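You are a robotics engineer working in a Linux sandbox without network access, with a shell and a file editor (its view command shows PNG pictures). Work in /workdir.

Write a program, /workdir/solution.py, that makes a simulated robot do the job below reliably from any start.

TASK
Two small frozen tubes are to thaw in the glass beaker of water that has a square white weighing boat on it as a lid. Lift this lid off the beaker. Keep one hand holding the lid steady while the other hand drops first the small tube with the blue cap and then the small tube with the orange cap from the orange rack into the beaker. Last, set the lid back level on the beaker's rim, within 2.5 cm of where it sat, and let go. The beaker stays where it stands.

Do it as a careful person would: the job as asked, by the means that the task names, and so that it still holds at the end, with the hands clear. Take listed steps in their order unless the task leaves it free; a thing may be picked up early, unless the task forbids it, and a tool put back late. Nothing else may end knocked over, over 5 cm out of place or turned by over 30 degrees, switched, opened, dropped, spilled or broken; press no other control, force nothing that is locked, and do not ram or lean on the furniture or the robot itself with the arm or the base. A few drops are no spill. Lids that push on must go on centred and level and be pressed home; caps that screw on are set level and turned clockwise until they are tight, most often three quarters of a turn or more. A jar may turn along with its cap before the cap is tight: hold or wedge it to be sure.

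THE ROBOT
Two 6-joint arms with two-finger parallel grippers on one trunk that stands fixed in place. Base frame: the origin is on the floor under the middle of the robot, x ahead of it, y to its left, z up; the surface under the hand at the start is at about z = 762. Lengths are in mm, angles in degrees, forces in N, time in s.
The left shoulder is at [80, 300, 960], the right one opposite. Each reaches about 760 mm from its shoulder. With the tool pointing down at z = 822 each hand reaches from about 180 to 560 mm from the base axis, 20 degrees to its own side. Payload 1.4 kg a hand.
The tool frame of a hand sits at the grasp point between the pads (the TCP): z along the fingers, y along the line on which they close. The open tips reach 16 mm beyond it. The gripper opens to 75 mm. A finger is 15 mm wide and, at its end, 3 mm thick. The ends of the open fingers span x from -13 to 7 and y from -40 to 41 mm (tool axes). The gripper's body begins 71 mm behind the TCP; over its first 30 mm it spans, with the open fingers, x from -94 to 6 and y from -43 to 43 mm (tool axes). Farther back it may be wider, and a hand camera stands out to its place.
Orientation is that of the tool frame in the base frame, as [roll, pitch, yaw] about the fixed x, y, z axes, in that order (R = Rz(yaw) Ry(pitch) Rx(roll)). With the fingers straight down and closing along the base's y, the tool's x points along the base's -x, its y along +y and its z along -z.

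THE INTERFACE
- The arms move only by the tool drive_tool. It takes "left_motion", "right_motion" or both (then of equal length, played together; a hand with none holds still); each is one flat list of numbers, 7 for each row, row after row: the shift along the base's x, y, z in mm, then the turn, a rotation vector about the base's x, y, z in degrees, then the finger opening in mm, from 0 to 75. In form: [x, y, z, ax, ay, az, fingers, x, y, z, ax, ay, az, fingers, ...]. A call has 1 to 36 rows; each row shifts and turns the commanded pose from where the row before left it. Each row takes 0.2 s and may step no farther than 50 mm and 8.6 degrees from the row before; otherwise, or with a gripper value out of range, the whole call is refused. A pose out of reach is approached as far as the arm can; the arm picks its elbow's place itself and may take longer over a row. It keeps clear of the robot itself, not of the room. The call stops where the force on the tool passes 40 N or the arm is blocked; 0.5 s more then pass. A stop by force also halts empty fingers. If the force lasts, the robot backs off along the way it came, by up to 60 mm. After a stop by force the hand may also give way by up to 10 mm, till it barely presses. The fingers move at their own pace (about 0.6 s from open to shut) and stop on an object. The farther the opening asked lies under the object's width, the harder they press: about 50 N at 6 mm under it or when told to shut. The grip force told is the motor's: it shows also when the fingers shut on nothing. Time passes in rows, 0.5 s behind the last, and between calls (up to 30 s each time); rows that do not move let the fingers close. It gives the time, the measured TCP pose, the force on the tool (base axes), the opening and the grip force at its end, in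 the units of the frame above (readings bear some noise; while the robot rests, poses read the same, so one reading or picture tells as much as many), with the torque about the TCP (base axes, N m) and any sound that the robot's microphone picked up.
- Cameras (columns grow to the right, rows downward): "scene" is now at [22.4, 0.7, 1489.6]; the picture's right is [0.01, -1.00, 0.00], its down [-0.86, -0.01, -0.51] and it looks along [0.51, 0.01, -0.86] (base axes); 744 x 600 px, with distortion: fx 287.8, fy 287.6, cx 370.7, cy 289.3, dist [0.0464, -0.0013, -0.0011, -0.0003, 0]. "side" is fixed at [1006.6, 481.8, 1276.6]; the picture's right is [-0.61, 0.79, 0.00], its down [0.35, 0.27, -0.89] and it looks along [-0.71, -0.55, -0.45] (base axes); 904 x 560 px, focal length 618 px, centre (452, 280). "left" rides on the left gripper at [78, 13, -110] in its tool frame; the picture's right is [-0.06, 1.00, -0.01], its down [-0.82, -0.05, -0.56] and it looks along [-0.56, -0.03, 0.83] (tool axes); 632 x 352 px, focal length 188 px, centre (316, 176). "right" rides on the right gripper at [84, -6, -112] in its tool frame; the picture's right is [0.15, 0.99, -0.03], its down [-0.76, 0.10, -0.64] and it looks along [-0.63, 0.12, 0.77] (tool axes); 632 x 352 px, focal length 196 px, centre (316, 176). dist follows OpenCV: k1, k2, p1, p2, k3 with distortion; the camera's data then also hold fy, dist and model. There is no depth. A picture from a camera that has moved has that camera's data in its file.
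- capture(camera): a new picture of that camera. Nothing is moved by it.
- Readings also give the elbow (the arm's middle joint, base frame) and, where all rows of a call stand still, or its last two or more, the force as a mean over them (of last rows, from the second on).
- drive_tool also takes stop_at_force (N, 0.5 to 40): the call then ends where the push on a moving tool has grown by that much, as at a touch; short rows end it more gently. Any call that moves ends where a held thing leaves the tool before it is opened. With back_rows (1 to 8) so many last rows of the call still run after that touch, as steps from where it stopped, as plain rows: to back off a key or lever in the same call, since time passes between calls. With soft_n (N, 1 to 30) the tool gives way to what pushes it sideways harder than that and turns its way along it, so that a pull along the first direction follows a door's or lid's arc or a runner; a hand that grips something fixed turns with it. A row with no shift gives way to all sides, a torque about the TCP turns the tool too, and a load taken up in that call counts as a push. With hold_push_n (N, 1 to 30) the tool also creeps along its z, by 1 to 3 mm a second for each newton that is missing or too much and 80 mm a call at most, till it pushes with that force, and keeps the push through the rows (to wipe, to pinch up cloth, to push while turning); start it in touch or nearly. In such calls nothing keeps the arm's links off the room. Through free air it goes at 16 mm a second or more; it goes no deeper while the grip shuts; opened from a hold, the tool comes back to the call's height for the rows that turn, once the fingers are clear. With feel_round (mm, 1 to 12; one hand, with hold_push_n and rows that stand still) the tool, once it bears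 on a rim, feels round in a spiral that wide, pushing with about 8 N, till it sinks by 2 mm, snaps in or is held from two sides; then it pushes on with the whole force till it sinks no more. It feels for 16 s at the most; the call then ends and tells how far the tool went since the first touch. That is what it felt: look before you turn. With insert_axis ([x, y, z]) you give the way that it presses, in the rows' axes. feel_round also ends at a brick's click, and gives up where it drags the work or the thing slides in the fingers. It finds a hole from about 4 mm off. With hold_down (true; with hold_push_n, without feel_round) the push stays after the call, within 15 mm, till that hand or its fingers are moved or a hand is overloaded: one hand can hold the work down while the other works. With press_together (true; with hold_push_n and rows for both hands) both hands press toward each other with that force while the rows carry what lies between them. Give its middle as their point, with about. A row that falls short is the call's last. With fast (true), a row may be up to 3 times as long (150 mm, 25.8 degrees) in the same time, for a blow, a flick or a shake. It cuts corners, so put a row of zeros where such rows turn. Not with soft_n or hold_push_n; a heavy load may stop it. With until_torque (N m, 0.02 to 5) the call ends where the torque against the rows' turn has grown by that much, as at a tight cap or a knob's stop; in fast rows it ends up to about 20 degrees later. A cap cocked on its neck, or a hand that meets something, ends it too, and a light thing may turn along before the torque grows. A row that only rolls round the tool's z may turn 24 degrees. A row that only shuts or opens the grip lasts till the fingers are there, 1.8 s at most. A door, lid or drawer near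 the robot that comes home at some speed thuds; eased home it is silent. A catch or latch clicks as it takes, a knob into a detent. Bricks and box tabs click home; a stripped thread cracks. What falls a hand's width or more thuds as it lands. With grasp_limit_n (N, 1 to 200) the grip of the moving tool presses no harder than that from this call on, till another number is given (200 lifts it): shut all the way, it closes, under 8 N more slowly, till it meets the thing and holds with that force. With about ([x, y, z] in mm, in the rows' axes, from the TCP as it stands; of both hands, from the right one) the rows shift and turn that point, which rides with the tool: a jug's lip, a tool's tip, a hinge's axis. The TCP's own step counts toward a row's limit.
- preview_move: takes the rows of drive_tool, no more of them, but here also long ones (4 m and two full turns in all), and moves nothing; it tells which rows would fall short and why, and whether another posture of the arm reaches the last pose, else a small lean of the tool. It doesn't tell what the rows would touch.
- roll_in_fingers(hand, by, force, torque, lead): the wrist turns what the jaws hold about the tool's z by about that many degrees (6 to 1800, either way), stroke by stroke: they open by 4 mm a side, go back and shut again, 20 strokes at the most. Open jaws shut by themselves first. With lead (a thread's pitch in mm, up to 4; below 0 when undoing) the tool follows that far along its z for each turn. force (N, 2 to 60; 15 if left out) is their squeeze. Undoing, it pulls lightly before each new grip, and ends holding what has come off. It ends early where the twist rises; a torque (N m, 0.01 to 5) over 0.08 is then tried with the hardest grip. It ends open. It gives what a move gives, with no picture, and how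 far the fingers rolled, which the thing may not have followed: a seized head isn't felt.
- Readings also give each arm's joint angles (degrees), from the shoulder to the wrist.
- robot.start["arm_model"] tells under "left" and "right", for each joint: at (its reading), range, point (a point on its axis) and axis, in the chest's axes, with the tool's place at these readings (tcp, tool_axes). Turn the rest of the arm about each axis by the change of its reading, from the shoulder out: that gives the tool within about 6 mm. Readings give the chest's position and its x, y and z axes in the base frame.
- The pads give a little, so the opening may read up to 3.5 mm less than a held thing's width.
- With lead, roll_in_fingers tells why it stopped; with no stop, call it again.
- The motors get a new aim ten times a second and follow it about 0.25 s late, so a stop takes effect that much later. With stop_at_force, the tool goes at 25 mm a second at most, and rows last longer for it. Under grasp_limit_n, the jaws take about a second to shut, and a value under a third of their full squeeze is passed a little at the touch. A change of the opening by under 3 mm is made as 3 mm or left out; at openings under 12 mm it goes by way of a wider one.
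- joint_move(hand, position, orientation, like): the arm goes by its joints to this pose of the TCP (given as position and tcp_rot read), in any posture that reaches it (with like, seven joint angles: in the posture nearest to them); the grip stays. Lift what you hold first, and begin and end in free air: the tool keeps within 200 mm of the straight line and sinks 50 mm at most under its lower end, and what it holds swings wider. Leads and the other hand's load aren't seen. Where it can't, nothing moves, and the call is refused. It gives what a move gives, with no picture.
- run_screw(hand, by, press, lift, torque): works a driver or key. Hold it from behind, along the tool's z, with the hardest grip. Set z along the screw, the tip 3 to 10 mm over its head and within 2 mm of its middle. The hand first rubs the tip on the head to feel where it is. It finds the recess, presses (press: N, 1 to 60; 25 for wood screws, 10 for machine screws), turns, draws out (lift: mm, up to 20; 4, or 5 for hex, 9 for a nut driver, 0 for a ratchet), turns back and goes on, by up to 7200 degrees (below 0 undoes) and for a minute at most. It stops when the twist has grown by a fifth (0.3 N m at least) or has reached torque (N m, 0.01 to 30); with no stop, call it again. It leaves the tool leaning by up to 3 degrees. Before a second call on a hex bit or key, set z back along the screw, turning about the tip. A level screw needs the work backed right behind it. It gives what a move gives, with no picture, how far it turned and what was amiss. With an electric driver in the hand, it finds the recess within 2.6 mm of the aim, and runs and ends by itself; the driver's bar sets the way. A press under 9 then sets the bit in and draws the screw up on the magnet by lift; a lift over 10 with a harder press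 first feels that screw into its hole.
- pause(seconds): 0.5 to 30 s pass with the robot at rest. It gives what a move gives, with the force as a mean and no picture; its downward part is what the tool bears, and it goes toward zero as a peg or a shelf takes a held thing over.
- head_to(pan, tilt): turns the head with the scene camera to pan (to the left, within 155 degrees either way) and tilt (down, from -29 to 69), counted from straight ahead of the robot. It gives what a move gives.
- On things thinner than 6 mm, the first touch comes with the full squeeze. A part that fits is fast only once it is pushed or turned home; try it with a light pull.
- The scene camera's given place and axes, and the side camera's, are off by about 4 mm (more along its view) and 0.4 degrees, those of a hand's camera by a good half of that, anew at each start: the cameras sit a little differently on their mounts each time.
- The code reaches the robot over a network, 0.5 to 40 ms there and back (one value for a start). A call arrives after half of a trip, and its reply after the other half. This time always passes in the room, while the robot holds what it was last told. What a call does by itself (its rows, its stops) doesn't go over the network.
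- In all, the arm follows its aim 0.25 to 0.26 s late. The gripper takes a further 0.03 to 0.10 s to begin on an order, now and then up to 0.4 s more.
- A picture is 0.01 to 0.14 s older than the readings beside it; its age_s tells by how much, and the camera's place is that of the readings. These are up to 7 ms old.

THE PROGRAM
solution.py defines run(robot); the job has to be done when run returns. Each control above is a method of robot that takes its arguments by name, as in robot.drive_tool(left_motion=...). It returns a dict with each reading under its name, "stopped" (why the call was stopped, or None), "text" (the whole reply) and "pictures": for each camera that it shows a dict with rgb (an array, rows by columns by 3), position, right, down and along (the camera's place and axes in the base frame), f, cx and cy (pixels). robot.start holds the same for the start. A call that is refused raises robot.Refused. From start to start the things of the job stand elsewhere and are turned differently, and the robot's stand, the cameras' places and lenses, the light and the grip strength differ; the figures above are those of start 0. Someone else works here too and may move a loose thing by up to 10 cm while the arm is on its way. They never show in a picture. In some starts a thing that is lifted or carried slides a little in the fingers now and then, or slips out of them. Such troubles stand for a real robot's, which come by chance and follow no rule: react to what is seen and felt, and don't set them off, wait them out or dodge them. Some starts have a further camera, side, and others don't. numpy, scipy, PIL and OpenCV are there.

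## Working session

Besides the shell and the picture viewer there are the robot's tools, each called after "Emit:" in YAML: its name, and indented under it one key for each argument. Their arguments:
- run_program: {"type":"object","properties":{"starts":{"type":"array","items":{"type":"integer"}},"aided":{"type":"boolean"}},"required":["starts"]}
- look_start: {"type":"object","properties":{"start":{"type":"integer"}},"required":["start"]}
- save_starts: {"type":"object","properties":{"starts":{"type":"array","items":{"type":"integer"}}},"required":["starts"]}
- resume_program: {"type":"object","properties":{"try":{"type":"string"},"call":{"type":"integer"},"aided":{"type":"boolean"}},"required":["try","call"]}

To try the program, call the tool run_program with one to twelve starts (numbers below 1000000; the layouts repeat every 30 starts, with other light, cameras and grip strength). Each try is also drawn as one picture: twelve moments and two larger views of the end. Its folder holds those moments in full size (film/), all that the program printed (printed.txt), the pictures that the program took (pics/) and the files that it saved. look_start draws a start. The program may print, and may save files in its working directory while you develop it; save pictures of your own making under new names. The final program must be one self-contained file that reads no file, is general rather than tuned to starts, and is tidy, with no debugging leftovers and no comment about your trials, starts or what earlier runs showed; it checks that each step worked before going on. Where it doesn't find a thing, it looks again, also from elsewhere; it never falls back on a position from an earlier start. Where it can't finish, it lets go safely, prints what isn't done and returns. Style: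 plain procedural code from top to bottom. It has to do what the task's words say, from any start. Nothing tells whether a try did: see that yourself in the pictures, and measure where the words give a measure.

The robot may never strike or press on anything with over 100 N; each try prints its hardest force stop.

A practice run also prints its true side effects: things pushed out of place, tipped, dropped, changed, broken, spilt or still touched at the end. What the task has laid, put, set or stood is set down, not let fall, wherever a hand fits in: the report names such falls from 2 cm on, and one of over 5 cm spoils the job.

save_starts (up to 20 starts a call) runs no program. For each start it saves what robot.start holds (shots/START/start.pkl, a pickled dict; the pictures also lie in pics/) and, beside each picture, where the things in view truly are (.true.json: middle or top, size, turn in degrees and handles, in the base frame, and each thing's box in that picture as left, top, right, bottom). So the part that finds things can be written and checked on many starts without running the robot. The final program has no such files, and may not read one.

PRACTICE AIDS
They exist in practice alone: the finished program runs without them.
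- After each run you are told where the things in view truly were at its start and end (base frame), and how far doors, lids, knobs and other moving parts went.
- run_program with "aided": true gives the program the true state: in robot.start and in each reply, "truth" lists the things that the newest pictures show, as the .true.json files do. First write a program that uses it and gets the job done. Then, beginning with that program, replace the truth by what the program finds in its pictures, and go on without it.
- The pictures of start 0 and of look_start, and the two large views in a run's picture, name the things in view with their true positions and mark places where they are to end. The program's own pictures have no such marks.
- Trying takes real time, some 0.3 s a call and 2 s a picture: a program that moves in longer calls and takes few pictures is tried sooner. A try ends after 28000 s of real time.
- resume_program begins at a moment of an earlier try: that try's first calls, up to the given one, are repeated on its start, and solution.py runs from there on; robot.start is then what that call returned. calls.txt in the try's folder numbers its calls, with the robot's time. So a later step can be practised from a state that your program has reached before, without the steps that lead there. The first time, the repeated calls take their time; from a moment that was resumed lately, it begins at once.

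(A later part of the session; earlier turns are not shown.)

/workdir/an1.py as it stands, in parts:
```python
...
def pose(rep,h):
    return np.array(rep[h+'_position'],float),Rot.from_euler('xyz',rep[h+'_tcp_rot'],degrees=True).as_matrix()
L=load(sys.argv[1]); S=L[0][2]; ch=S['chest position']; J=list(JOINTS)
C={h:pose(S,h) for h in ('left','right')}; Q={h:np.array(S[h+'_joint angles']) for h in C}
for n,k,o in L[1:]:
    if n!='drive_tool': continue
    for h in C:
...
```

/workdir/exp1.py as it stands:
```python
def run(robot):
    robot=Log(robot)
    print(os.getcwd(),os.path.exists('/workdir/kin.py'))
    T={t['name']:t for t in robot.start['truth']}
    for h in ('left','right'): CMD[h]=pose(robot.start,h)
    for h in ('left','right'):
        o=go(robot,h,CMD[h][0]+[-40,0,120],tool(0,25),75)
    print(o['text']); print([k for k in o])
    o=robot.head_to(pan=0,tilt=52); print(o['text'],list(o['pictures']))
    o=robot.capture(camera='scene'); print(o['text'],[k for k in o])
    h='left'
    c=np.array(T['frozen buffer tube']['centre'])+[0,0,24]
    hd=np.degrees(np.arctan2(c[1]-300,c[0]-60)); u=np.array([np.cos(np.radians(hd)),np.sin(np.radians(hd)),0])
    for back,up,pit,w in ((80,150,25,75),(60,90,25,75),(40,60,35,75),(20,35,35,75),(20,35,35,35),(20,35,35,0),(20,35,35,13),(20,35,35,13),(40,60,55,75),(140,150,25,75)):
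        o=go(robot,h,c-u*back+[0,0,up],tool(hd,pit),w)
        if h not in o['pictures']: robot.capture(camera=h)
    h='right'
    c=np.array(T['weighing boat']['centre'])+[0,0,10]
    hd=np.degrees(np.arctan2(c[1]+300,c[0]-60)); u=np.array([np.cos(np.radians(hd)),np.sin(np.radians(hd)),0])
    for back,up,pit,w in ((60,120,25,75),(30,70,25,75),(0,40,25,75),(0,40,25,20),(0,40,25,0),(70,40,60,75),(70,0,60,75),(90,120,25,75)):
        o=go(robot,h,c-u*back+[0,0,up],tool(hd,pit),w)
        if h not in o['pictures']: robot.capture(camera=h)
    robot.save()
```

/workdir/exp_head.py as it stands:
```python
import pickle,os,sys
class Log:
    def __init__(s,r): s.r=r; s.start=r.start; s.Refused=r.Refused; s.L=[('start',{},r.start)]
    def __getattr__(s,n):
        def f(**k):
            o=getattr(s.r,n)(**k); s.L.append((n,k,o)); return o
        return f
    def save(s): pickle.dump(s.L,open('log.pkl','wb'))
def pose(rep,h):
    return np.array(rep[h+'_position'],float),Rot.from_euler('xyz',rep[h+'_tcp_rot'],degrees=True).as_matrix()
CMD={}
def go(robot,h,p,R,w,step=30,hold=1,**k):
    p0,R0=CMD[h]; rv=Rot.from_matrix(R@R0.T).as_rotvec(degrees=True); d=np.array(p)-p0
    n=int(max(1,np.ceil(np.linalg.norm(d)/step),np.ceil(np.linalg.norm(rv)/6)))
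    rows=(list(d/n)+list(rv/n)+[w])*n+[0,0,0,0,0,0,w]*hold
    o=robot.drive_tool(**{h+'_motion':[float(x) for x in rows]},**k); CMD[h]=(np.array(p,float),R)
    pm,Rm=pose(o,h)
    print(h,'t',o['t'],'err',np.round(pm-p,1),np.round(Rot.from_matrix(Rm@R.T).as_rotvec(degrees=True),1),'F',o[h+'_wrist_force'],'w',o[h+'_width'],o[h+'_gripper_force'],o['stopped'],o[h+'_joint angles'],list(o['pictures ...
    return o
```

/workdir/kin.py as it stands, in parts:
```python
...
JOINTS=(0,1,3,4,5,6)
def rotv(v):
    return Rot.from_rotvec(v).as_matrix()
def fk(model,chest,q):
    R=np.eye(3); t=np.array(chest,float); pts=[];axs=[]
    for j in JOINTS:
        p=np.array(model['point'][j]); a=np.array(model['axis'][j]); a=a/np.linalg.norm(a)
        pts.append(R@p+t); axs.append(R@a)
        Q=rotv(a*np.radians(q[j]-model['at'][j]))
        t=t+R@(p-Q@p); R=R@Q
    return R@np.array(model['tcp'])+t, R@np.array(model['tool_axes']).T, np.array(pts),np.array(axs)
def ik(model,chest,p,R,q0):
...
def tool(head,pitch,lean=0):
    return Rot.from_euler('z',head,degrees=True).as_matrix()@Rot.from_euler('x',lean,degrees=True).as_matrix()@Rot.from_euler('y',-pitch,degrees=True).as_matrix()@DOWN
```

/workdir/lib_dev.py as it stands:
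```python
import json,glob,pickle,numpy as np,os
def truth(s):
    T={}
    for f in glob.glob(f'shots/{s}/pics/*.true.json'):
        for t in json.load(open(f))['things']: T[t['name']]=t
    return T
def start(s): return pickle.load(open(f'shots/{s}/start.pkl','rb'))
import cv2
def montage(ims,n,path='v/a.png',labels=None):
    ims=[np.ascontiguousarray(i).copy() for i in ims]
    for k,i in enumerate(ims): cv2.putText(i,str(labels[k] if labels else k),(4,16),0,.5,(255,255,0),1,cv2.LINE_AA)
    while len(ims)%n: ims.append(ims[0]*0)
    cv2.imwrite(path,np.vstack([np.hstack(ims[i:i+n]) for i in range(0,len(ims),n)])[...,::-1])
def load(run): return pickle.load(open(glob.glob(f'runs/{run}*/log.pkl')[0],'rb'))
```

View /workdir/v/a.png

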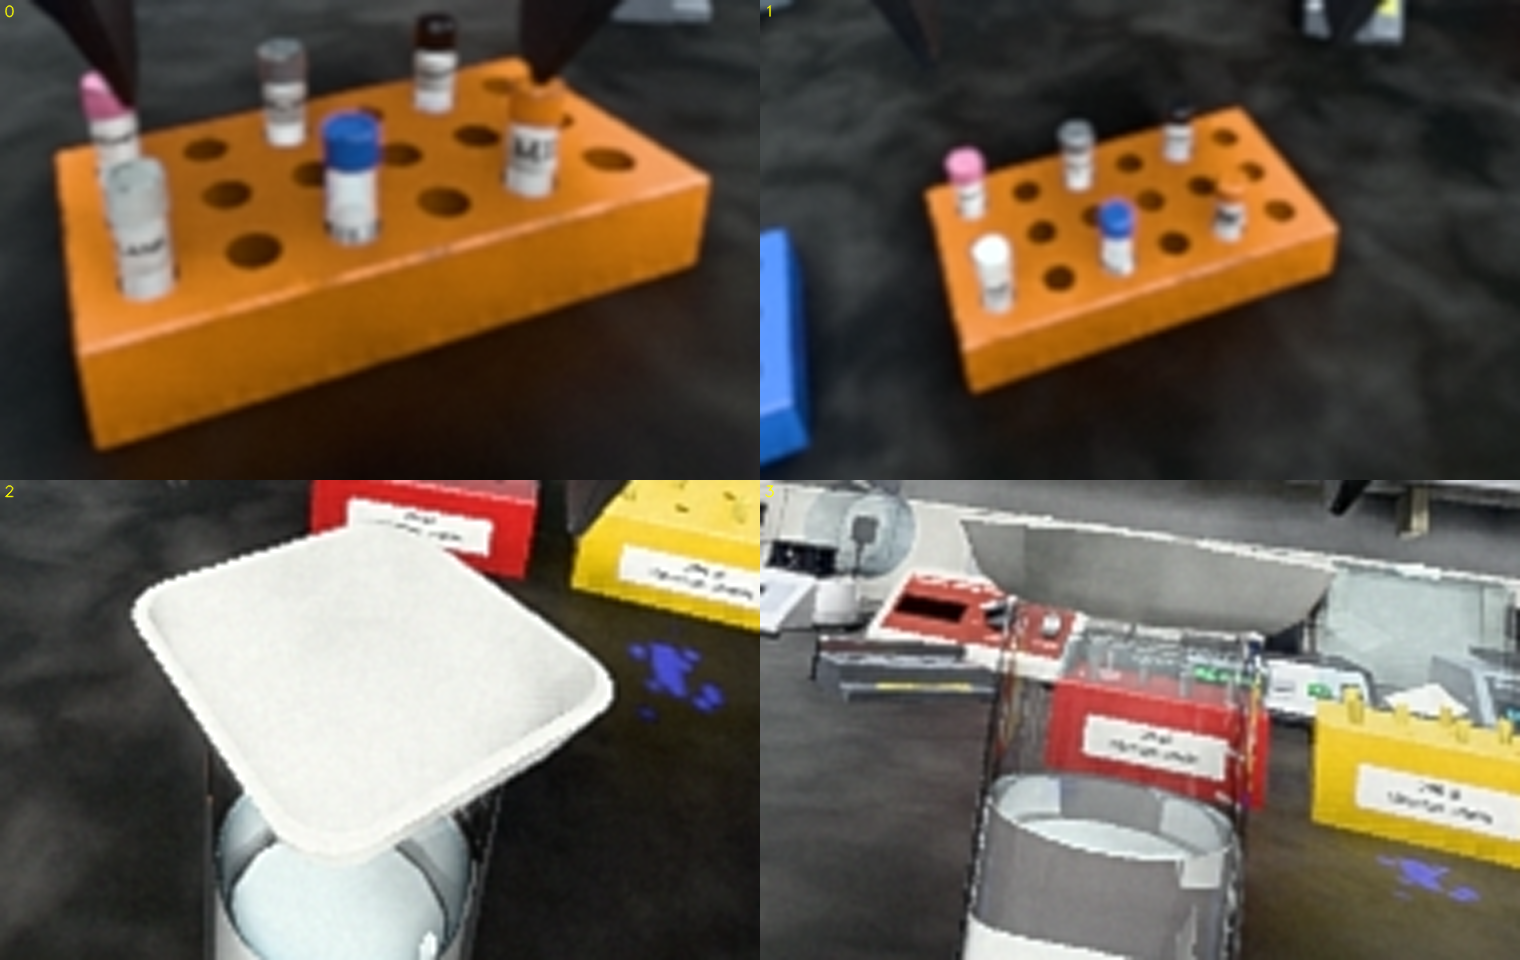

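```bash
cd /workdir; cat > vis.py <<'E'
import numpy as np, cv2
from scipy.spatial.transform import Rotation as Rot
from scipy import ndimage
from kin import rotv
def rz(d): return Rot.from_euler('z',d,degrees=True).as_matrix()
def axes(cam): return np.array([cam['right'],cam['down'],cam['along']],float)
def project(cam,P):
    c=(np.asarray(P,float)-cam['position'])@axes(cam).T
    z=np.maximum(c[...,2],1.0); x=c[...,0]/z; y=c[...,1]/z
    if cam.get('dist') is not None:
        k1,k2,p1,p2,k3=cam['dist']; r=np.minimum(x*x+y*y,2.5); g=1+r*(k1+r*(k2+r*k3))
        x,y=x*g+2*p1*x*y+p2*(r+2*x*x),y*g+p1*(r+2*y*y)+2*p2*x*y
    return np.stack([cam['cx']-0.5+cam['f']*x,cam['cy']-0.5+cam.get('fy',cam['f'])*y],-1)
def sample(img,uv):
    return ndimage.map_coordinates(img,[uv[...,1],uv[...,0]],order=1,mode='nearest')
def rounded_square(a,r,z,n=10,m=4):
    P=[];N=[]
    for t in np.linspace(-(a-r),a-r,n): P.append((a,t,z)); N.append((1,0,0))
    for t in (np.arange(m)+.5)/m*np.pi/2: P.append((a-r+r*np.cos(t),a-r+r*np.sin(t),z)); N.append((np.cos(t),np.sin(t),0))
    P=np.vstack([np.array(P)@rz(90*k).T for k in range(4)]); N=np.vstack([np.array(N)@rz(90*k).T for k in range(4)])
    return P,np.cross([0,0,1],N),N
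SLOTS=np.array([(x,y,0.) for y in (-24,0,24) for x in (-60,-36,-12,12,36,60)])
def rack_edges(eye,hole=6.0,half=(76,40,13.)):
    half=np.array(half); c=np.array([0,0,-half[2]]); e=eye-c; P=[];T=[];N=[]; I=np.eye(3)
    for k in range(3):
        i,j=(k+1)%3,(k+2)%3
        for si in (-1,1):
            for sj in (-1,1):
                vi,vj=si*e[i]>half[i],sj*e[j]>half[j]
                if vi!=vj:
                    for t in np.arange(-half[k]+3,half[k]-2,4):
                        P.append(c+I[i]*si*half[i]+I[j]*sj*half[j]+I[k]*t);T.append(I[k]);N.append(I[i]*si+I[j]*sj)
    if hole:
      for s in SLOTS:
        for a in np.arange(8)*np.pi/4:
            n=np.array([np.cos(a),np.sin(a),0]); P.append(s+hole*n);T.append([-n[1],n[0],0]);N.append(-n)
    return np.array(P),np.array(T),np.array(N)
def edges(cam,img,p,R,P,T,N,reach):
    W=P@R.T+p; uv=project(cam,W); t=project(cam,W+T@R.T*.5)-uv; o=project(cam,W+N@R.T*.5)-uv
    n=np.stack([t[:,1],-t[:,0]],1); n/=np.linalg.norm(n,axis=1,keepdims=True)+1e-9; n*=np.sign((n*o).sum(1))[:,None]
    s=np.arange(-reach-1,reach+1.01,.5)
    prof=sample(img,uv[:,None]+n[:,None]*s[None,:,None]); g=prof[:,:-4]-prof[:,4:]; s=s[2:-2]
    k=np.clip((g*(1-.3*(s/reach)**2)).argmax(1),1,len(s)-2); i=np.arange(len(k))
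    a,b,c=g[i,k-1],g[i,k],g[i,k+1]
    d=s[k]+.5*np.clip((a-c)/(2*np.minimum(a-2*b+c,-1e-6)),-1,1)
    return uv+n*d[:,None],n,b,d
E
cat > an2.py <<'E'
from lib_dev import *
from kin import *
from vis import *
from scipy.optimize import least_squares
import sys
np.set_printoptions(precision=1,suppress=True,linewidth=200)
def pose(rep,h):
    return np.array(rep[h+'_position'],float),Rot.from_euler('xyz',rep[h+'_tcp_rot'],degrees=True).as_matrix()
L=load(sys.argv[1]); TT={}
for n,k,o in L:
    for t in o.get('truth',[]): TT[t['name']]=t
ims=[]
for n,k,o in L[1:]:
    if n=='drive_tool': last=o
    if n=='capture' and k['camera'] in ('left','right'):
        h=k['camera']; cam=o['pictures'][h]; rgb=cam['rgb'].astype(np.float32)
        if h=='left':
            t=TT['reagent rack']; p0=np.array(t['centre'])+[0,0,13]; img=np.clip(rgb[...,0]-rgb[...,2],0,None)
            model=lambda p,R,hole=6.0: rack_edges((cam['position']-p)@R,hole)
        else:
            t=TT['weighing boat']; p0=np.array(t['centre'])+[0,0,6]; img=rgb.min(2)
            model=lambda p,R,hole=0: rounded_square(40,8,0)
        R0=rz(t['yaw']); c=cam['position']
        P,T,N=model(p0,R0,0); W=P@R0.T+p0; uv=project(cam,W); e,n_,_,_=edges(cam,img,p0,R0,P,T,N,3)
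        g=np.mgrid[-30:31,-30:31].reshape(2,-1).T[:,None]
        sc=np.clip(sample(img,uv+g-2*n_)-sample(img,uv+g+2*n_),-80,80).mean(1); du=g[sc.argmax(),0]
        Q=rotv((cam['down']*du[0]-cam['right']*du[1])/cam['f']*.9); p=c+Q@(p0-c); R=Q@R0
        for reach in (6,5,4,3,2,2,2):
            P,T,N=model(p,R,6.0 if reach<4 else 0); e,n_,b,d=edges(cam,img,p,R,P,T,N,reach); w=np.clip(b/np.percentile(b,75),0,1)**2
            f=lambda x: np.r_[w*((project(cam,P@(rotv(x[3:])@R).T+p+x[:3])-e)*n_).sum(1),x[3:]*2]
            r=least_squares(f,np.zeros(6),loss='cauchy',f_scale=reach/5,x_scale=[1,1,1,.01,.01,.01]); p=p+r.x[:3]; R=rotv(r.x[3:])@R
        E=R0@R.T; tp,tR=pose(last,h); true_tcp=E@(tp-p)+p0
        rv=Rot.from_matrix(E).as_rotvec(degrees=True)
        print(h,'tcp err',true_tcp-tp,'rot base',rv,'rot tool',rv@tR,'res',round(np.median(abs(d)),2),np.array(last[h+'_joint angles'])[list(JOINTS)])
        m=project(cam,p); K=3; im=cv2.warpAffine(cam['rgb'],np.array([[K,0,240-K*m[0]],[0,K,150-K*m[1]]]),(480,300),flags=cv2.INTER_CUBIC)
        for u in (project(cam,P@R.T+p)-m)*K+[240,150]: cv2.circle(im,(int(u[0]*8),int(u[1]*8)),8,(0,255,0),-1,cv2.LINE_AA,3)
        ims.append(im)
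montage([ims[i] for i in (0,3,8,10,12,15)],3)
E
python3 an2.py 002
```

```text
left tcp err [ 9.6  5.2 -6.7] rot base [ 0.8  1.7 -3.6] rot tool [1.  1.8 3.5] res 0.33 [ 8.7 40.3 55.  58.9 90.1  0.4]
left tcp err [ 7.2  4.6 -6.5] rot base [ 0.9  1.2 -3.5] rot tool [0.9 1.4 3.5] res 0.3 [ 8.7 45.9 57.9 50.3 90.1  0.4]
left tcp err [ 6.3  4.1 -6.4] rot base [ 1.6  1.3 -3.3] rot tool [0.7 1.5 3.5] res 0.26 [ 8.7 44.7 73.9 27.9 90.   0.4]
left tcp err [ 6.   4.5 -5.1] rot base [ 1.7  1.2 -3.1] rot tool [0.6 1.5 3.4] res 0.27 [ 8.8 49.  68.9 27.  90.   0.4]
left tcp err [ 6.2  4.8 -5.4] rot base [ 1.8  1.2 -3.2] rot tool [0.6 1.5 3.5] res 0.25 [ 8.7 49.  68.9 26.7 90.   0.4]
left tcp err [ 6.3  4.8 -5.3] rot base [ 1.8  1.3 -3.2] rot tool [0.6 1.5 3.5] res 0.26 [ 8.7 49.1 68.8 26.8 90.   0.4]
left tcp err [ 6.3  4.7 -5.3] rot base [ 1.8  1.3 -3.2] rot tool [0.5 1.5 3.5] res 0.29 [ 8.7 49.1 68.8 26.8 90.   0.4]
left tcp err [ 6.3  4.8 -5.4] rot base [ 1.8  1.2 -3.2] rot tool [0.6 1.5 3.5] res 0.27 [ 8.7 49.1 68.8 26.8 90.   0.4]
left tcp err [ 7.3  3.7 -5.3] rot base [ 2.7  1.4 -2.6] rot tool [0.6 1.8 3.5] res 0.32 [  8.8  33.8 103.7 -11.6  89.9   0.3]
left tcp err [11.5  4.3 -3.4] rot base [ 1.   2.4 -3.5] rot tool [0.9 2.5 3.4] res 0.31 [ 8.8 25.3 79.8 50.2 90.1 -0.2]
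right tcp err [-0.3  6.4  7.2] rot base [-1.  -2.3 -0.3] rot tool [ 1.4 -2.1 -0.3] res 0.34 [ 9.5 14.8 85.7 54.9 89.7 -0.1]
right tcp err [-1.3  5.1 10.4] rot base [-1.2 -0.4 -1.2] rot tool [ 1.7 -0.2  0.5] res 0.46 [ 9.6 21.6 86.8 46.2 89.7  0. ]
right tcp err [-2.   4.5  9.3] rot base [-2.2  2.5 -1.3] rot tool [2.2 2.8 0.4] res 0.42 [ 9.5 29.5 82.9 42.9 89.7  0. ]
right tcp err [-2.   4.3  9.1] rot base [-2.5  2.5 -1.8] rot tool [2.6 2.9 0.8] res 0.39 [ 9.6 29.7 82.7 42.7 89.9  0. ]
right tcp err [-3.   4.   8.5] rot base [-1.9  0.9 -1.4] rot tool [2.1 1.2 0.5] res 0.46 [ 9.6 29.7 82.7 42.8 89.9  0. ]
right tcp err [11.2  5.1  7.7] rot base [-0.4 -4.6  0.1] rot tool [ 0.5 -4.5 -1. ] res 0.25 [  9.8  -2.1 143.2 -20.5  90.1   0.2]
right tcp err [148.7   6.8  14.2] rot base [ 0.6 -1.9 -9. ] rot tool [ 7.7 -2.   4.7] res 0.35 [  9.9   4.9 147.5 -32.3  90.2   0.2]
right tcp err [ 1.1  6.6 11.2] rot base [-0.6 -1.3  0.2] rot tool [ 0.7 -1.2 -0.5] res 0.42 [ 9.6  8.3 94.  52.5 89.8 -0.4]
```

View /workdir/v/a.png

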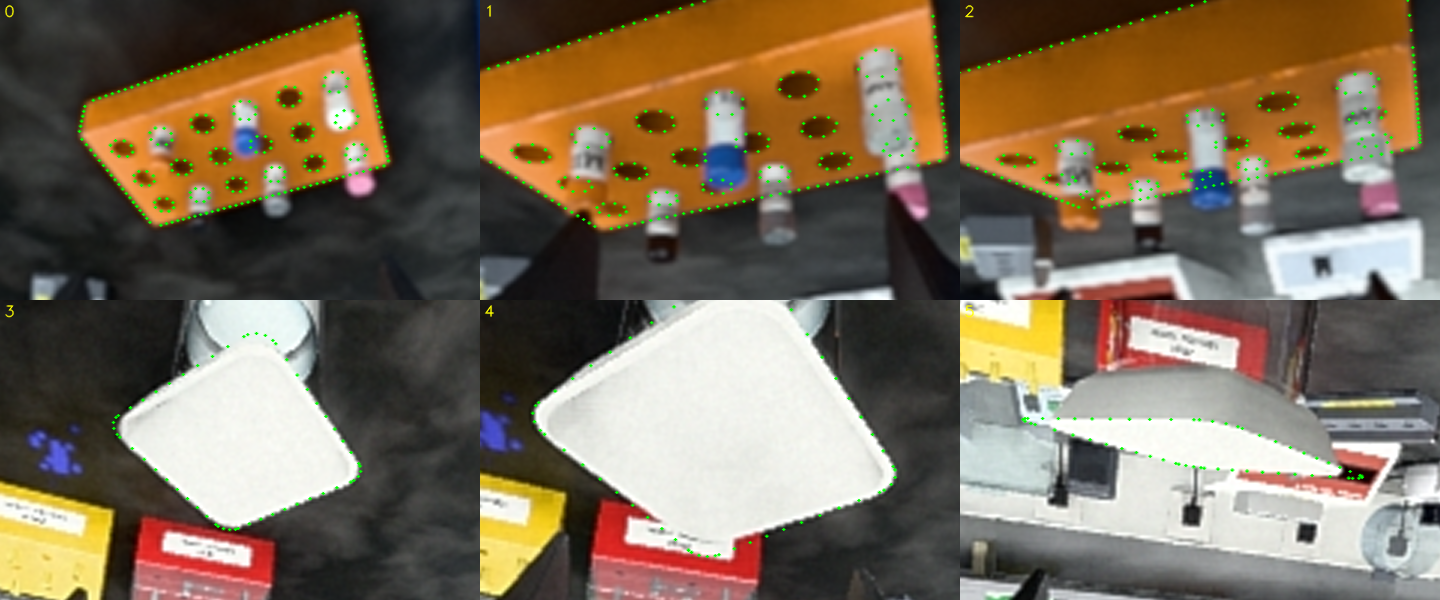

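```bash
cd /workdir; cat > an3.py <<'E'
from lib_dev import *
from kin import *
from vis import *
from scipy.optimize import least_squares
np.set_printoptions(precision=1,suppress=True,linewidth=200)
ims=[];A=[]
for s in range(20):
    d=start(s); t=truth(s)['weighing boat']; cam=d['pictures']['side']; img=cam['rgb'].astype(np.float32).mean(2)
    p0=np.array(t['centre'])+[0,0,6]; R=rz(t['yaw']); a,r=40,10
    P,T,N=rounded_square(a,r,0); uv=project(cam,P@R.T+p0); e,n_,_,_=edges(cam,img,p0,R,P,T,N,3)
    g=np.mgrid[-20:21,-20:21].reshape(2,-1).T[:,None]
    sc=np.clip(sample(img,uv+g-1.5*n_)-sample(img,uv+g+1.5*n_),-40,40).mean(1); du=g[sc.argmax(),0]
    z=(p0-cam['position'])@cam['along']; B=axes(cam)[:2]; p=p0+du@B*z/cam['f']
    for reach in (3,2,2,2):
        P,T,N=rounded_square(a,r,0); e,n_,b,dd=edges(cam,img,p,R,P,T,N,reach); w=np.clip(b/np.percentile(b,50),0,1)**2
        f=lambda x: w*((project(cam,rounded_square(x[2],x[3],0)[0]@(rz(x[4])@R).T+p+x[:2]@B)-e)*n_).sum(1)
        x=least_squares(f,[0,0,a,r,0],loss='cauchy',f_scale=.5).x; p=p+x[:2]@B; a,r=x[2:4]; R=rz(x[4])@R
    print(s,round(z),round(a,1),round(r,1),p-p0,round(sc.max())); 
    if sc.max()>30: A.append([a,r,(p-p0)@cam['down']/cam['down'][2]])
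    if s in (3,6,9,11,8,10):
        m=project(cam,p-[0,0,12]); K=4*z/cam['f']; im=cv2.warpAffine(cam['rgb'],np.array([[K,0,240-K*m[0]],[0,K,170-K*m[1]]]),(480,340),flags=cv2.INTER_CUBIC)
        for Pm,col in ((rounded_square(a,r,0)[0],(0,255,0)),(rounded_square(32,8,-16)[0],(255,0,0)),(rounded_square(34,34,-16,1,10)[0],(0,0,255))):
            for u in (project(cam,Pm@R.T+p)-m)*K+[240,170]: cv2.circle(im,(int(u[0]*8),int(u[1]*8)),8,col,-1,cv2.LINE_AA,3)
        ims.append(im)
print(np.mean(A,0),np.median(A,0),np.std(A,0))
montage(ims,3)
E
python3 an3.py
```

```text
0 913 40.4 11.8 [-0.7  0.2  1. ] 40
1 644 40.7 12.4 [-2.1  0.3  4.3] 40
2 845 40.7 12.3 [-0.4 -4.2  6.5] 40
3 692 40.3 12.0 [-0.2  1.5  3. ] 40
4 666 40.5 12.1 [0.8 2.4 2.1] 40
5 826 40.7 14.0 [-1.  -1.   0.8] 40
6 620 40.5 13.0 [-2.4 -0.3  6.4] 39
7 944 40.4 11.5 [-1.  -0.1  3.1] 40
8 653 40.6 13.4 [-2.5  1.1  6. ] 40
9 642 40.2 12.4 [0.4 3.3 3. ] 40
10 844 41.7 15.7 [-3.7  2.6  3.9] 39
11 705 41.4 16.5 [-0.9  2.   1.8] 36
12 681 41.0 13.2 [-2.5 -0.3  5.6] 39
13 742 40.9 14.9 [-1.2 -0.   5.9] 40
14 695 40.7 14.4 [-1.6  0.4  5.3] 39
15 685 40.7 13.5 [-3.1 -4.3  5.1] 40
16 717 41.0 14.5 [-0.4  2.4  0.3] 40
17 761 40.4 11.0 [-2.2  0.6  7.8] 40
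18 736 40.5 12.7 [ 0.1 -3.3  1.6] 39
19 614 40.3 13.2 [-0.8 -1.2  0. ] 40
[40.7 13.2  4.2] [40.6 13.1  4.1] [0.4 1.4 2.5]
```

View /workdir/v/a.png

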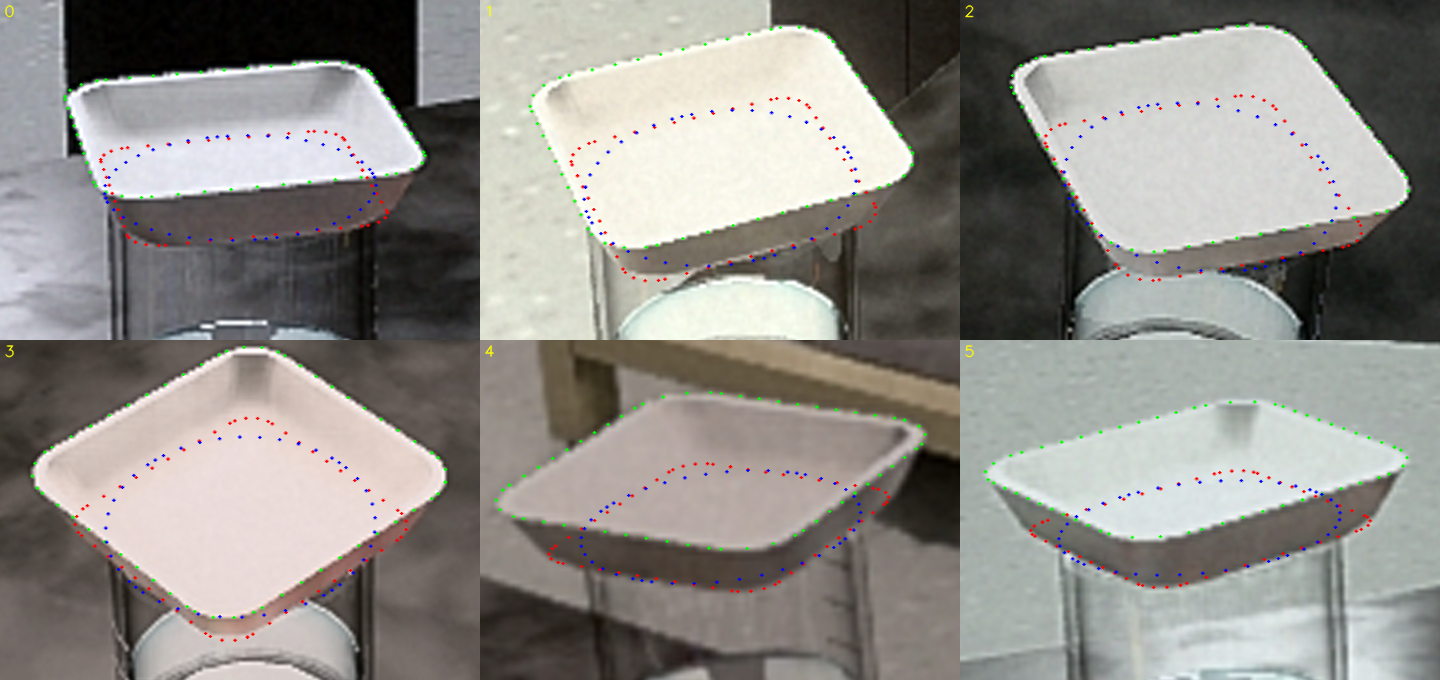

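```bash
cd /workdir; cat > exp2.py <<'E'
def run(robot):
    robot=Log(robot); S=robot.start; ch=S['chest position']; J=list(JOINTS)
    np.set_printoptions(precision=1,suppress=True,linewidth=200,floatmode='fixed',sign=' ')
    for h in ('left','right'): CMD[h]=pose(S,h)
    for h in ('left','right'): o=go(robot,h,CMD[h][0]*[0,1,0]+[360,0,1030],tool(0,30),75)
    h='left'; m=S['arm_model'][h]
    def jm(q,n=1,hold=0):
        p0,R0=CMD[h]; p,R,_,_=fk(m,ch,q); rv=Rot.from_matrix(R@R0.T).as_rotvec(degrees=True)
        rows=(list((p-p0)/n)+list(rv/n)+[75])*n+[0,0,0,0,0,0,75]*hold
        o=robot.drive_tool(left_motion=[float(x) for x in rows]); CMD[h]=p,R
        return np.array(o[h+'_joint angles']),o
    for p,pit in (([560,100,930],40),):
        R=tool(-22,pit); o=go(robot,h,p,R,75); q0,e=ik(m,ch,np.array(p),R,o[h+'_joint angles']); last=np.array(o[h+'_joint angles']); q=q0.copy()
        sg=np.array([1,-1,0,1,-1,1,1.])
        for d,n in ((4,4),(0,1),(.5,1),(.3,1),(.2,1),(.2,1),(1,1),(1,4),(-.5,1),(-.5,1),(-.5,1),(-.5,1),(-.5,1),(-.5,1),(-.5,1),(-.5,1),(-.2,1),(-.2,1),(-1,1),(-2,1),(0,1),(2,1),(2,1),(-2,1),(-2,8),(0,20),(0,30)):
            q=q+d*sg; qm,o=jm(q,n); print(f'{d:5}',n,'moved',((qm-last)*sg)[J],'cmd-meas',((q-qm)*sg)[J],o['left_wrist_force'],o['t']); last=qm
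    robot.save()
E
cat kin.py exp_head.py exp2.py > solution.py
```

```text
(no output)
```

Emit:
run_program:
  starts: [1,2]
  aided: true

```text
start 1: the program ran to its end; ended at 39 s after 30 calls; force stops 0; side effects: none; picture: runs/003_start1/film.png
truly, at the start (base frame, mm): weighing boat middle [551.0, -101.0, 855.0], turned 128.0 degrees; frozen buffer tube middle [540.0, 146.0, 778.0], turned 51.0 degrees; salt beaker middle [551.0, -101.0, 800.0], turned 128.0 degrees; master mix tube middle [563.0, 104.0, 778.0], turned -91.0 degrees; library tube cap middle [379.0, 290.0, 803.0], turned -24.0 degrees; fresh tube cap middle [412.0, 326.0, 803.0], turned -60.0 degrees; cell suspension tube cap middle [415.0, 258.0, 803.0], turned -30.0 degrees; digest tube cap middle [447.0, 293.0, 803.0], turned -66.0 degrees; dna tube cap middle [344.0, 323.0, 803.0], turned -68.0 degrees; bead tube cap middle [376.0, 358.0, 803.0], turned -54.0 degrees; library tube middle [379.0, 290.0, 778.0], turned -24.0 degrees; fresh tube middle [412.0, 326.0, 778.0], turned -60.0 degrees; sample rack middle [404.0, 300.0, 768.0], turned -43.0 degrees; cell suspension tube middle [415.0, 258.0, 778.0], turned -30.0 degrees; digest tube middle [447.0, 293.0, 778.0], turned -66.0 degrees; dna tube middle [344.0, 323.0, 778.0], turned -68.0 degrees
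truly, at the end (base frame, mm): weighing boat middle [551.0, -101.0, 855.0], turned 128.0 degrees; frozen buffer tube middle [540.0, 146.0, 778.0], turned 51.0 degrees; salt beaker middle [551.0, -101.0, 800.0], turned 128.0 degrees; master mix tube middle [563.0, 104.0, 778.0], turned -91.0 degrees; master mix tube cap middle [563.0, 104.0, 803.0], turned -91.0 degrees; frozen buffer tube cap middle [540.0, 146.0, 803.0], turned 51.0 degrees; blue ladder tube cap middle [605.0, 127.0, 803.0], turned -84.0 degrees; light balance tube cap middle [582.0, 169.0, 803.0], turned -78.0 degrees; water blank tube cap middle [517.0, 188.0, 803.0], turned -86.0 degrees; blue ladder tube middle [605.0, 127.0, 778.0], turned -84.0 degrees; primer tube cap middle [559.0, 211.0, 803.0], turned -72.0 degrees; reagent rack middle [567.0, 147.0, 768.0], turned -61.0 degrees; light balance tube middle [582.0, 169.0, 778.0], turned -78.0 degrees; water blank tube middle [517.0, 188.0, 778.0], turned -86.0 degrees; primer tube middle [559.0, 211.0, 778.0], turned -72.0 degrees; cell suspension tube cap middle [415.0, 258.0, 803.0], turned -30.0 degrees
  0.0  0.1  0.5  0.1] cmd-meas [ 0.2  1.0  0.7  0.6  0.2  0.3] [7.7, -3.0, 1.6] 11.0
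  0.2 1 moved [ 0.1  0.4  0.7  0.3  0.0  0.4] cmd-meas [ 0.3  0.8  0.2  0.5  0.4  0.1] [0.4, 1.1, -1.3] 11.7
    1 1 moved [ 1.1  0.6  0.4  0.9  1.0  0.8] cmd-meas [ 0.2  1.2  0.8  0.6  0.4  0.3] [5.8, -2.5, 0.8] 12.4
    1 4 moved [ 0.9  1.2  1.5  1.4  1.0  1.0] cmd-meas [ 0.3  1.0  0.3  0.2  0.4  0.3] [4.5, -1.5, 0.5] 13.8
 -0.5 1 moved [-0.1 -0.0  0.1 -0.0 -0.1 -0.1] cmd-meas [-0.1  0.5 -0.3 -0.3 -0.0 -0.1] [2.0, -0.4, 0.0] 14.5
 -0.5 1 moved [-0.2 -0.1 -0.2 -0.6 -0.1 -0.1] cmd-meas [-0.4  0.1 -0.6 -0.2 -0.4 -0.5] [-3.0, 1.0, -2.2] 15.3
 -0.5 1 moved [-0.6 -0.0 -0.1 -0.2 -0.6 -0.6] cmd-meas [-0.3 -0.4 -1.0 -0.5 -0.3 -0.4] [-1.9, 1.3, -0.5] 16.0
 -0.5 1 moved [-0.6 -0.0 -0.5 -0.5 -0.7 -0.4] cmd-meas [-0.2 -0.9 -1.0 -0.5 -0.1 -0.5] [-5.9, 2.4, -1.2] 16.7
 -0.5 1 moved [-0.4 -0.7 -0.9 -0.7 -0.3 -0.6] cmd-meas [-0.3 -0.7 -0.6 -0.3 -0.3 -0.4] [-5.5, 1.1, -1.4] 17.5
 -0.5 1 moved [-0.6 -0.2  0.0  0.1 -0.4 -0.4] cmd-meas [-0.2 -1.0 -1.1 -0.9 -0.4 -0.5] [-5.1, 1.2, 0.1] 18.2
 -0.5 1 moved [-0.4 -0.9 -1.0 -1.0 -0.5 -0.7] cmd-meas [-0.3 -0.6 -0.6 -0.4 -0.4 -0.3] [-8.6, 2.8, -1.6] 19.0
 -0.5 1 moved [-0.7 -0.7 -0.8 -0.5 -0.7 -0.4] cmd-meas [-0.1 -0.4 -0.3 -0.4 -0.2 -0.4] [-4.4, 0.8, -2.1] 19.7
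 -0.2 1 moved [-0.1 -0.0  0.0 -0.0 -0.2 -0.1] cmd-meas [-0.2 -0.6 -0.5 -0.6 -0.2 -0.5] [-3.3, 0.0, 0.0] 20.4
 -0.2 1 moved [-0.2 -0.6 -0.9 -1.0  0.0 -0.5] cmd-meas [-0.2 -0.2  0.2  0.2 -0.4 -0.2] [-4.8, 1.6, -1.5] 21.2
   -1 1 moved [-0.8 -0.5 -0.3 -0.2 -0.8 -0.6] cmd-meas [-0.4 -0.7 -0.5 -0.6 -0.6 -0.6] [-3.5, 1.1, -0.3] 21.9
   -2 1 moved [-2.2 -2.2 -2.2 -2.2 -2.1 -2.1] cmd-meas [-0.2 -0.5 -0.3 -0.4 -0.5 -0.5] [-4.4, 1.5, -1.3] 22.7
    0 1 moved [ 0.0 -0.0  0.0 -0.0  0.1  0.0] cmd-meas [-0.2 -0.5 -0.3 -0.4 -0.6 -0.5] [-5.6, 0.9, -0.6] 23.4
    2 1 moved [ 1.4  0.4  1.7  1.7  0.9  1.3] cmd-meas [ 0.4  1.1  0.0 -0.1  0.5  0.2] [7.6, -2.9, -0.2] 24.1
    2 1 moved [ 2.4  2.1  1.3  1.4  2.4  2.2] cmd-meas [-0.0  1.0  0.7  0.5  0.1  0.0] [7.2, -3.0, 0.1] 24.9
   -2 1 moved [-1.7 -0.3 -0.7 -0.8 -1.8 -1.6] cmd-meas [-0.3 -0.7 -0.6 -0.7 -0.1 -0.4] [-10.3, 3.3, -2.3] 25.6
   -2 8 moved [-2.2 -2.1 -2.4 -2.5 -2.0 -2.0] cmd-meas [-0.1 -0.6 -0.2 -0.2 -0.1 -0.4] [-5.6, 1.8, -0.5] 27.8
    0 20 moved [ 0.0 -0.0  0.0 -0.0  0.1  0.0] cmd-meas [-0.1 -0.6 -0.2 -0.2 -0.2 -0.4] [-5.8, 1.4, -2.3] 32.3
    0 30 moved [ 0.0 -0.0  0.0 -0.0  0.0  0.0] cmd-meas [-0.1 -0.6 -0.2 -0.2 -0.2 -0.4] [-5.6, 0.7, 0.1] 38.9

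start 2: the program ran to its end; ended at 39 s after 30 calls; force stops 0; side effects: none; picture: runs/003_start2/film.png
truly, at the start (base frame, mm): weighing boat middle [488.0, -144.0, 860.0], turned -133.0 degrees; frozen buffer tube middle [612.0, 179.0, 784.0], turned 7.0 degrees; salt beaker middle [488.0, -144.0, 805.0], turned -133.0 degrees; master mix tube middle [601.0, 132.0, 784.0], turned 150.0 degrees; cell suspension tube cap middle [620.0, 351.0, 808.0], turned -78.0 degrees; medium pipette tip middle [624.0, -322.0, 787.0], turned -4.0 degrees; medium pipette tip middle [618.0, -370.0, 787.0], turned -4.0 degrees; cell suspension tube middle [620.0, 351.0, 784.0], turned -78.0 degrees; water blank tube cap middle [624.0, 225.0, 808.0], turned -129.0 degrees; small pipette tip middle [621.0, -203.0, 786.0], turned -37.0 degrees; frozen buffer tube cap middle [612.0, 179.0, 808.0], turned 7.0 degrees; water blank tube middle [624.0, 225.0, 784.0], turned -129.0 degrees; medium pipette tip middle [645.0, -349.0, 787.0], turned -4.0 degrees; medium tip box middle [643.0, -361.0, 782.0], turned -97.0 degrees; medium pipette tip middle [639.0, -397.0, 787.0], turned -4.0 degrees; large pipette tip middle [611.0, -458.0, 798.0], turned -4.0 degrees
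truly, at the end (base frame, mm): weighing boat middle [488.0, -144.0, 860.0], turned -133.0 degrees; frozen buffer tube middle [612.0, 179.0, 784.0], turned 7.0 degrees; salt beaker middle [488.0, -144.0, 805.0], turned -133.0 degrees; master mix tube middle [601.0, 132.0, 784.0], turned 150.0 degrees; master mix tube cap middle [601.0, 132.0, 808.0], turned 150.0 degrees; blue ladder tube cap middle [648.0, 121.0, 808.0], turned -127.0 degrees; frozen buffer tube cap middle [612.0, 179.0, 808.0], turned 7.0 degrees; light balance tube cap middle [659.0, 167.0, 808.0], turned -121.0 degrees; blue ladder tube middle [648.0, 121.0, 784.0], turned -127.0 degrees; reagent rack middle [633.0, 161.0, 773.0], turned -104.0 degrees; water blank tube cap middle [624.0, 225.0, 808.0], turned -129.0 degrees; light balance tube middle [659.0, 167.0, 784.0], turned -121.0 degrees; primer tube cap middle [670.0, 214.0, 808.0], turned -115.0 degrees; water blank tube middle [624.0, 225.0, 784.0], turned -129.0 degrees; primer tube middle [670.0, 214.0, 784.0], turned -115.0 degrees; magnetic stand middle [727.0, -42.0, 775.0], turned -77.0 degrees
truly, parts that move: small tip box lid turns from 0 (shut) to 115 (open) degrees: -0 at the start, -0 to -0 on the way, -0 at the end
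.1  0.1  0.3  0.2] cmd-meas [ 0.1  1.3  0.9  0.7  0.3  0.1] [3.6, -0.7, 0.1] 11.3
  0.2 1 moved [ 0.3  0.1  0.0 -0.0  0.3  0.2] cmd-meas [-0.0  1.4  1.1  0.9  0.2  0.1] [3.2, -1.1, -1.3] 12.0
    1 1 moved [ 0.8  1.5  1.5  1.7  0.6  0.8] cmd-meas [ 0.2  0.9  0.6  0.2  0.6  0.3] [4.8, -2.4, 1.1] 12.8
    1 4 moved [ 1.0  1.0  1.1  0.8  1.2  1.2] cmd-meas [ 0.2  0.9  0.5  0.4  0.4  0.1] [5.1, -2.3, 0.4] 14.1
 -0.5 1 moved [-0.2 -0.0  0.2  0.2 -0.1 -0.3] cmd-meas [-0.1  0.4 -0.2 -0.3 -0.0 -0.1] [-0.2, -0.5, -0.1] 14.8
 -0.5 1 moved [-0.4 -0.1 -0.1 -0.3 -0.2 -0.1] cmd-meas [-0.2 -0.0 -0.6 -0.5 -0.3 -0.5] [-2.7, 0.5, -0.1] 15.5
 -0.5 1 moved [-0.6 -0.0 -0.1 -0.1 -0.6 -0.6] cmd-meas [-0.1 -0.5 -1.0 -0.9 -0.2 -0.4] [-2.7, 0.4, -0.8] 16.2
 -0.5 1 moved [-0.4 -0.3 -0.9 -0.9 -0.3 -0.5] cmd-meas [-0.2 -0.7 -0.6 -0.5 -0.4 -0.4] [-0.9, 0.0, 0.7] 17.0
 -0.5 1 moved [-0.4 -0.5 -0.4 -0.5 -0.5 -0.3] cmd-meas [-0.3 -0.7 -0.7 -0.5 -0.4 -0.6] [-4.6, 2.5, -0.9] 17.7
 -0.5 1 moved [-0.5 -0.3 -0.1 -0.0 -0.3 -0.6] cmd-meas [-0.3 -0.9 -1.1 -1.0 -0.6 -0.5] [-5.0, 1.9, -0.7] 18.4
 -0.5 1 moved [-0.6 -0.5 -0.5 -0.6 -0.7 -0.5] cmd-meas [-0.2 -0.9 -1.1 -0.9 -0.4 -0.5] [-3.6, 1.3, -0.8] 19.1
 -0.5 1 moved [-0.4 -0.8 -0.9 -0.8 -0.4 -0.4] cmd-meas [-0.3 -0.6 -0.7 -0.6 -0.5 -0.6] [-6.4, 2.1, -1.2] 19.9
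 -0.2 1 moved [-0.3 -0.3 -0.4 -0.3 -0.2 -0.5] cmd-meas [-0.2 -0.5 -0.5 -0.5 -0.5 -0.3] [-4.9, 1.0, -0.6] 20.6
 -0.2 1 moved [-0.1 -0.1 -0.1 -0.0 -0.1  0.0] cmd-meas [-0.3 -0.6 -0.6 -0.7 -0.6 -0.5] [-5.4, 1.5, -0.6] 21.3
   -1 1 moved [-1.1 -1.3 -1.7 -1.6 -1.1 -1.1] cmd-meas [-0.2 -0.3  0.1 -0.1 -0.5 -0.4] [-8.9, 3.7, -1.8] 22.0
   -2 1 moved [-2.0 -1.6 -1.3 -1.5 -2.0 -2.1] cmd-meas [-0.2 -0.7 -0.6 -0.6 -0.5 -0.3] [-9.1, 4.0, -2.7] 22.8
    0 1 moved [ 0.0 -0.0  0.0 -0.1  0.0  0.0] cmd-meas [-0.2 -0.7 -0.6 -0.5 -0.5 -0.3] [-5.3, 1.4, -1.2] 23.5
    2 1 moved [ 1.7  0.2  0.4  0.9  1.3  1.5] cmd-meas [ 0.1  1.1  1.0  0.6  0.2  0.2] [7.7, -4.0, 0.4] 24.2
    2 1 moved [ 2.0  2.2  2.8  2.7  1.9  2.1] cmd-meas [ 0.1  0.9  0.2 -0.1  0.3  0.1] [1.8, -1.3, 0.0] 24.9
   -2 1 moved [-1.8 -0.4 -1.3 -1.5 -1.4 -1.5] cmd-meas [-0.1 -0.7 -0.5 -0.6 -0.3 -0.4] [-7.7, 3.3, -1.8] 25.6
   -2 8 moved [-1.9 -2.2 -2.3 -2.6 -1.9 -2.1] cmd-meas [-0.2 -0.5 -0.2  0.0 -0.4 -0.3] [-9.5, 2.7, -2.0] 27.8
    0 20 moved [ 0.0 -0.0  0.0 -0.0  0.0  0.0] cmd-meas [-0.2 -0.5 -0.2  0.0 -0.4 -0.3] [-5.7, 1.9, -2.1] 32.3
    0 30 moved [ 0.0 -0.0  0.0 -0.0  0.0  0.0] cmd-meas [-0.2 -0.5 -0.2  0.0 -0.4 -0.3] [-5.6, 1.8, -1.3] 38.8
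```

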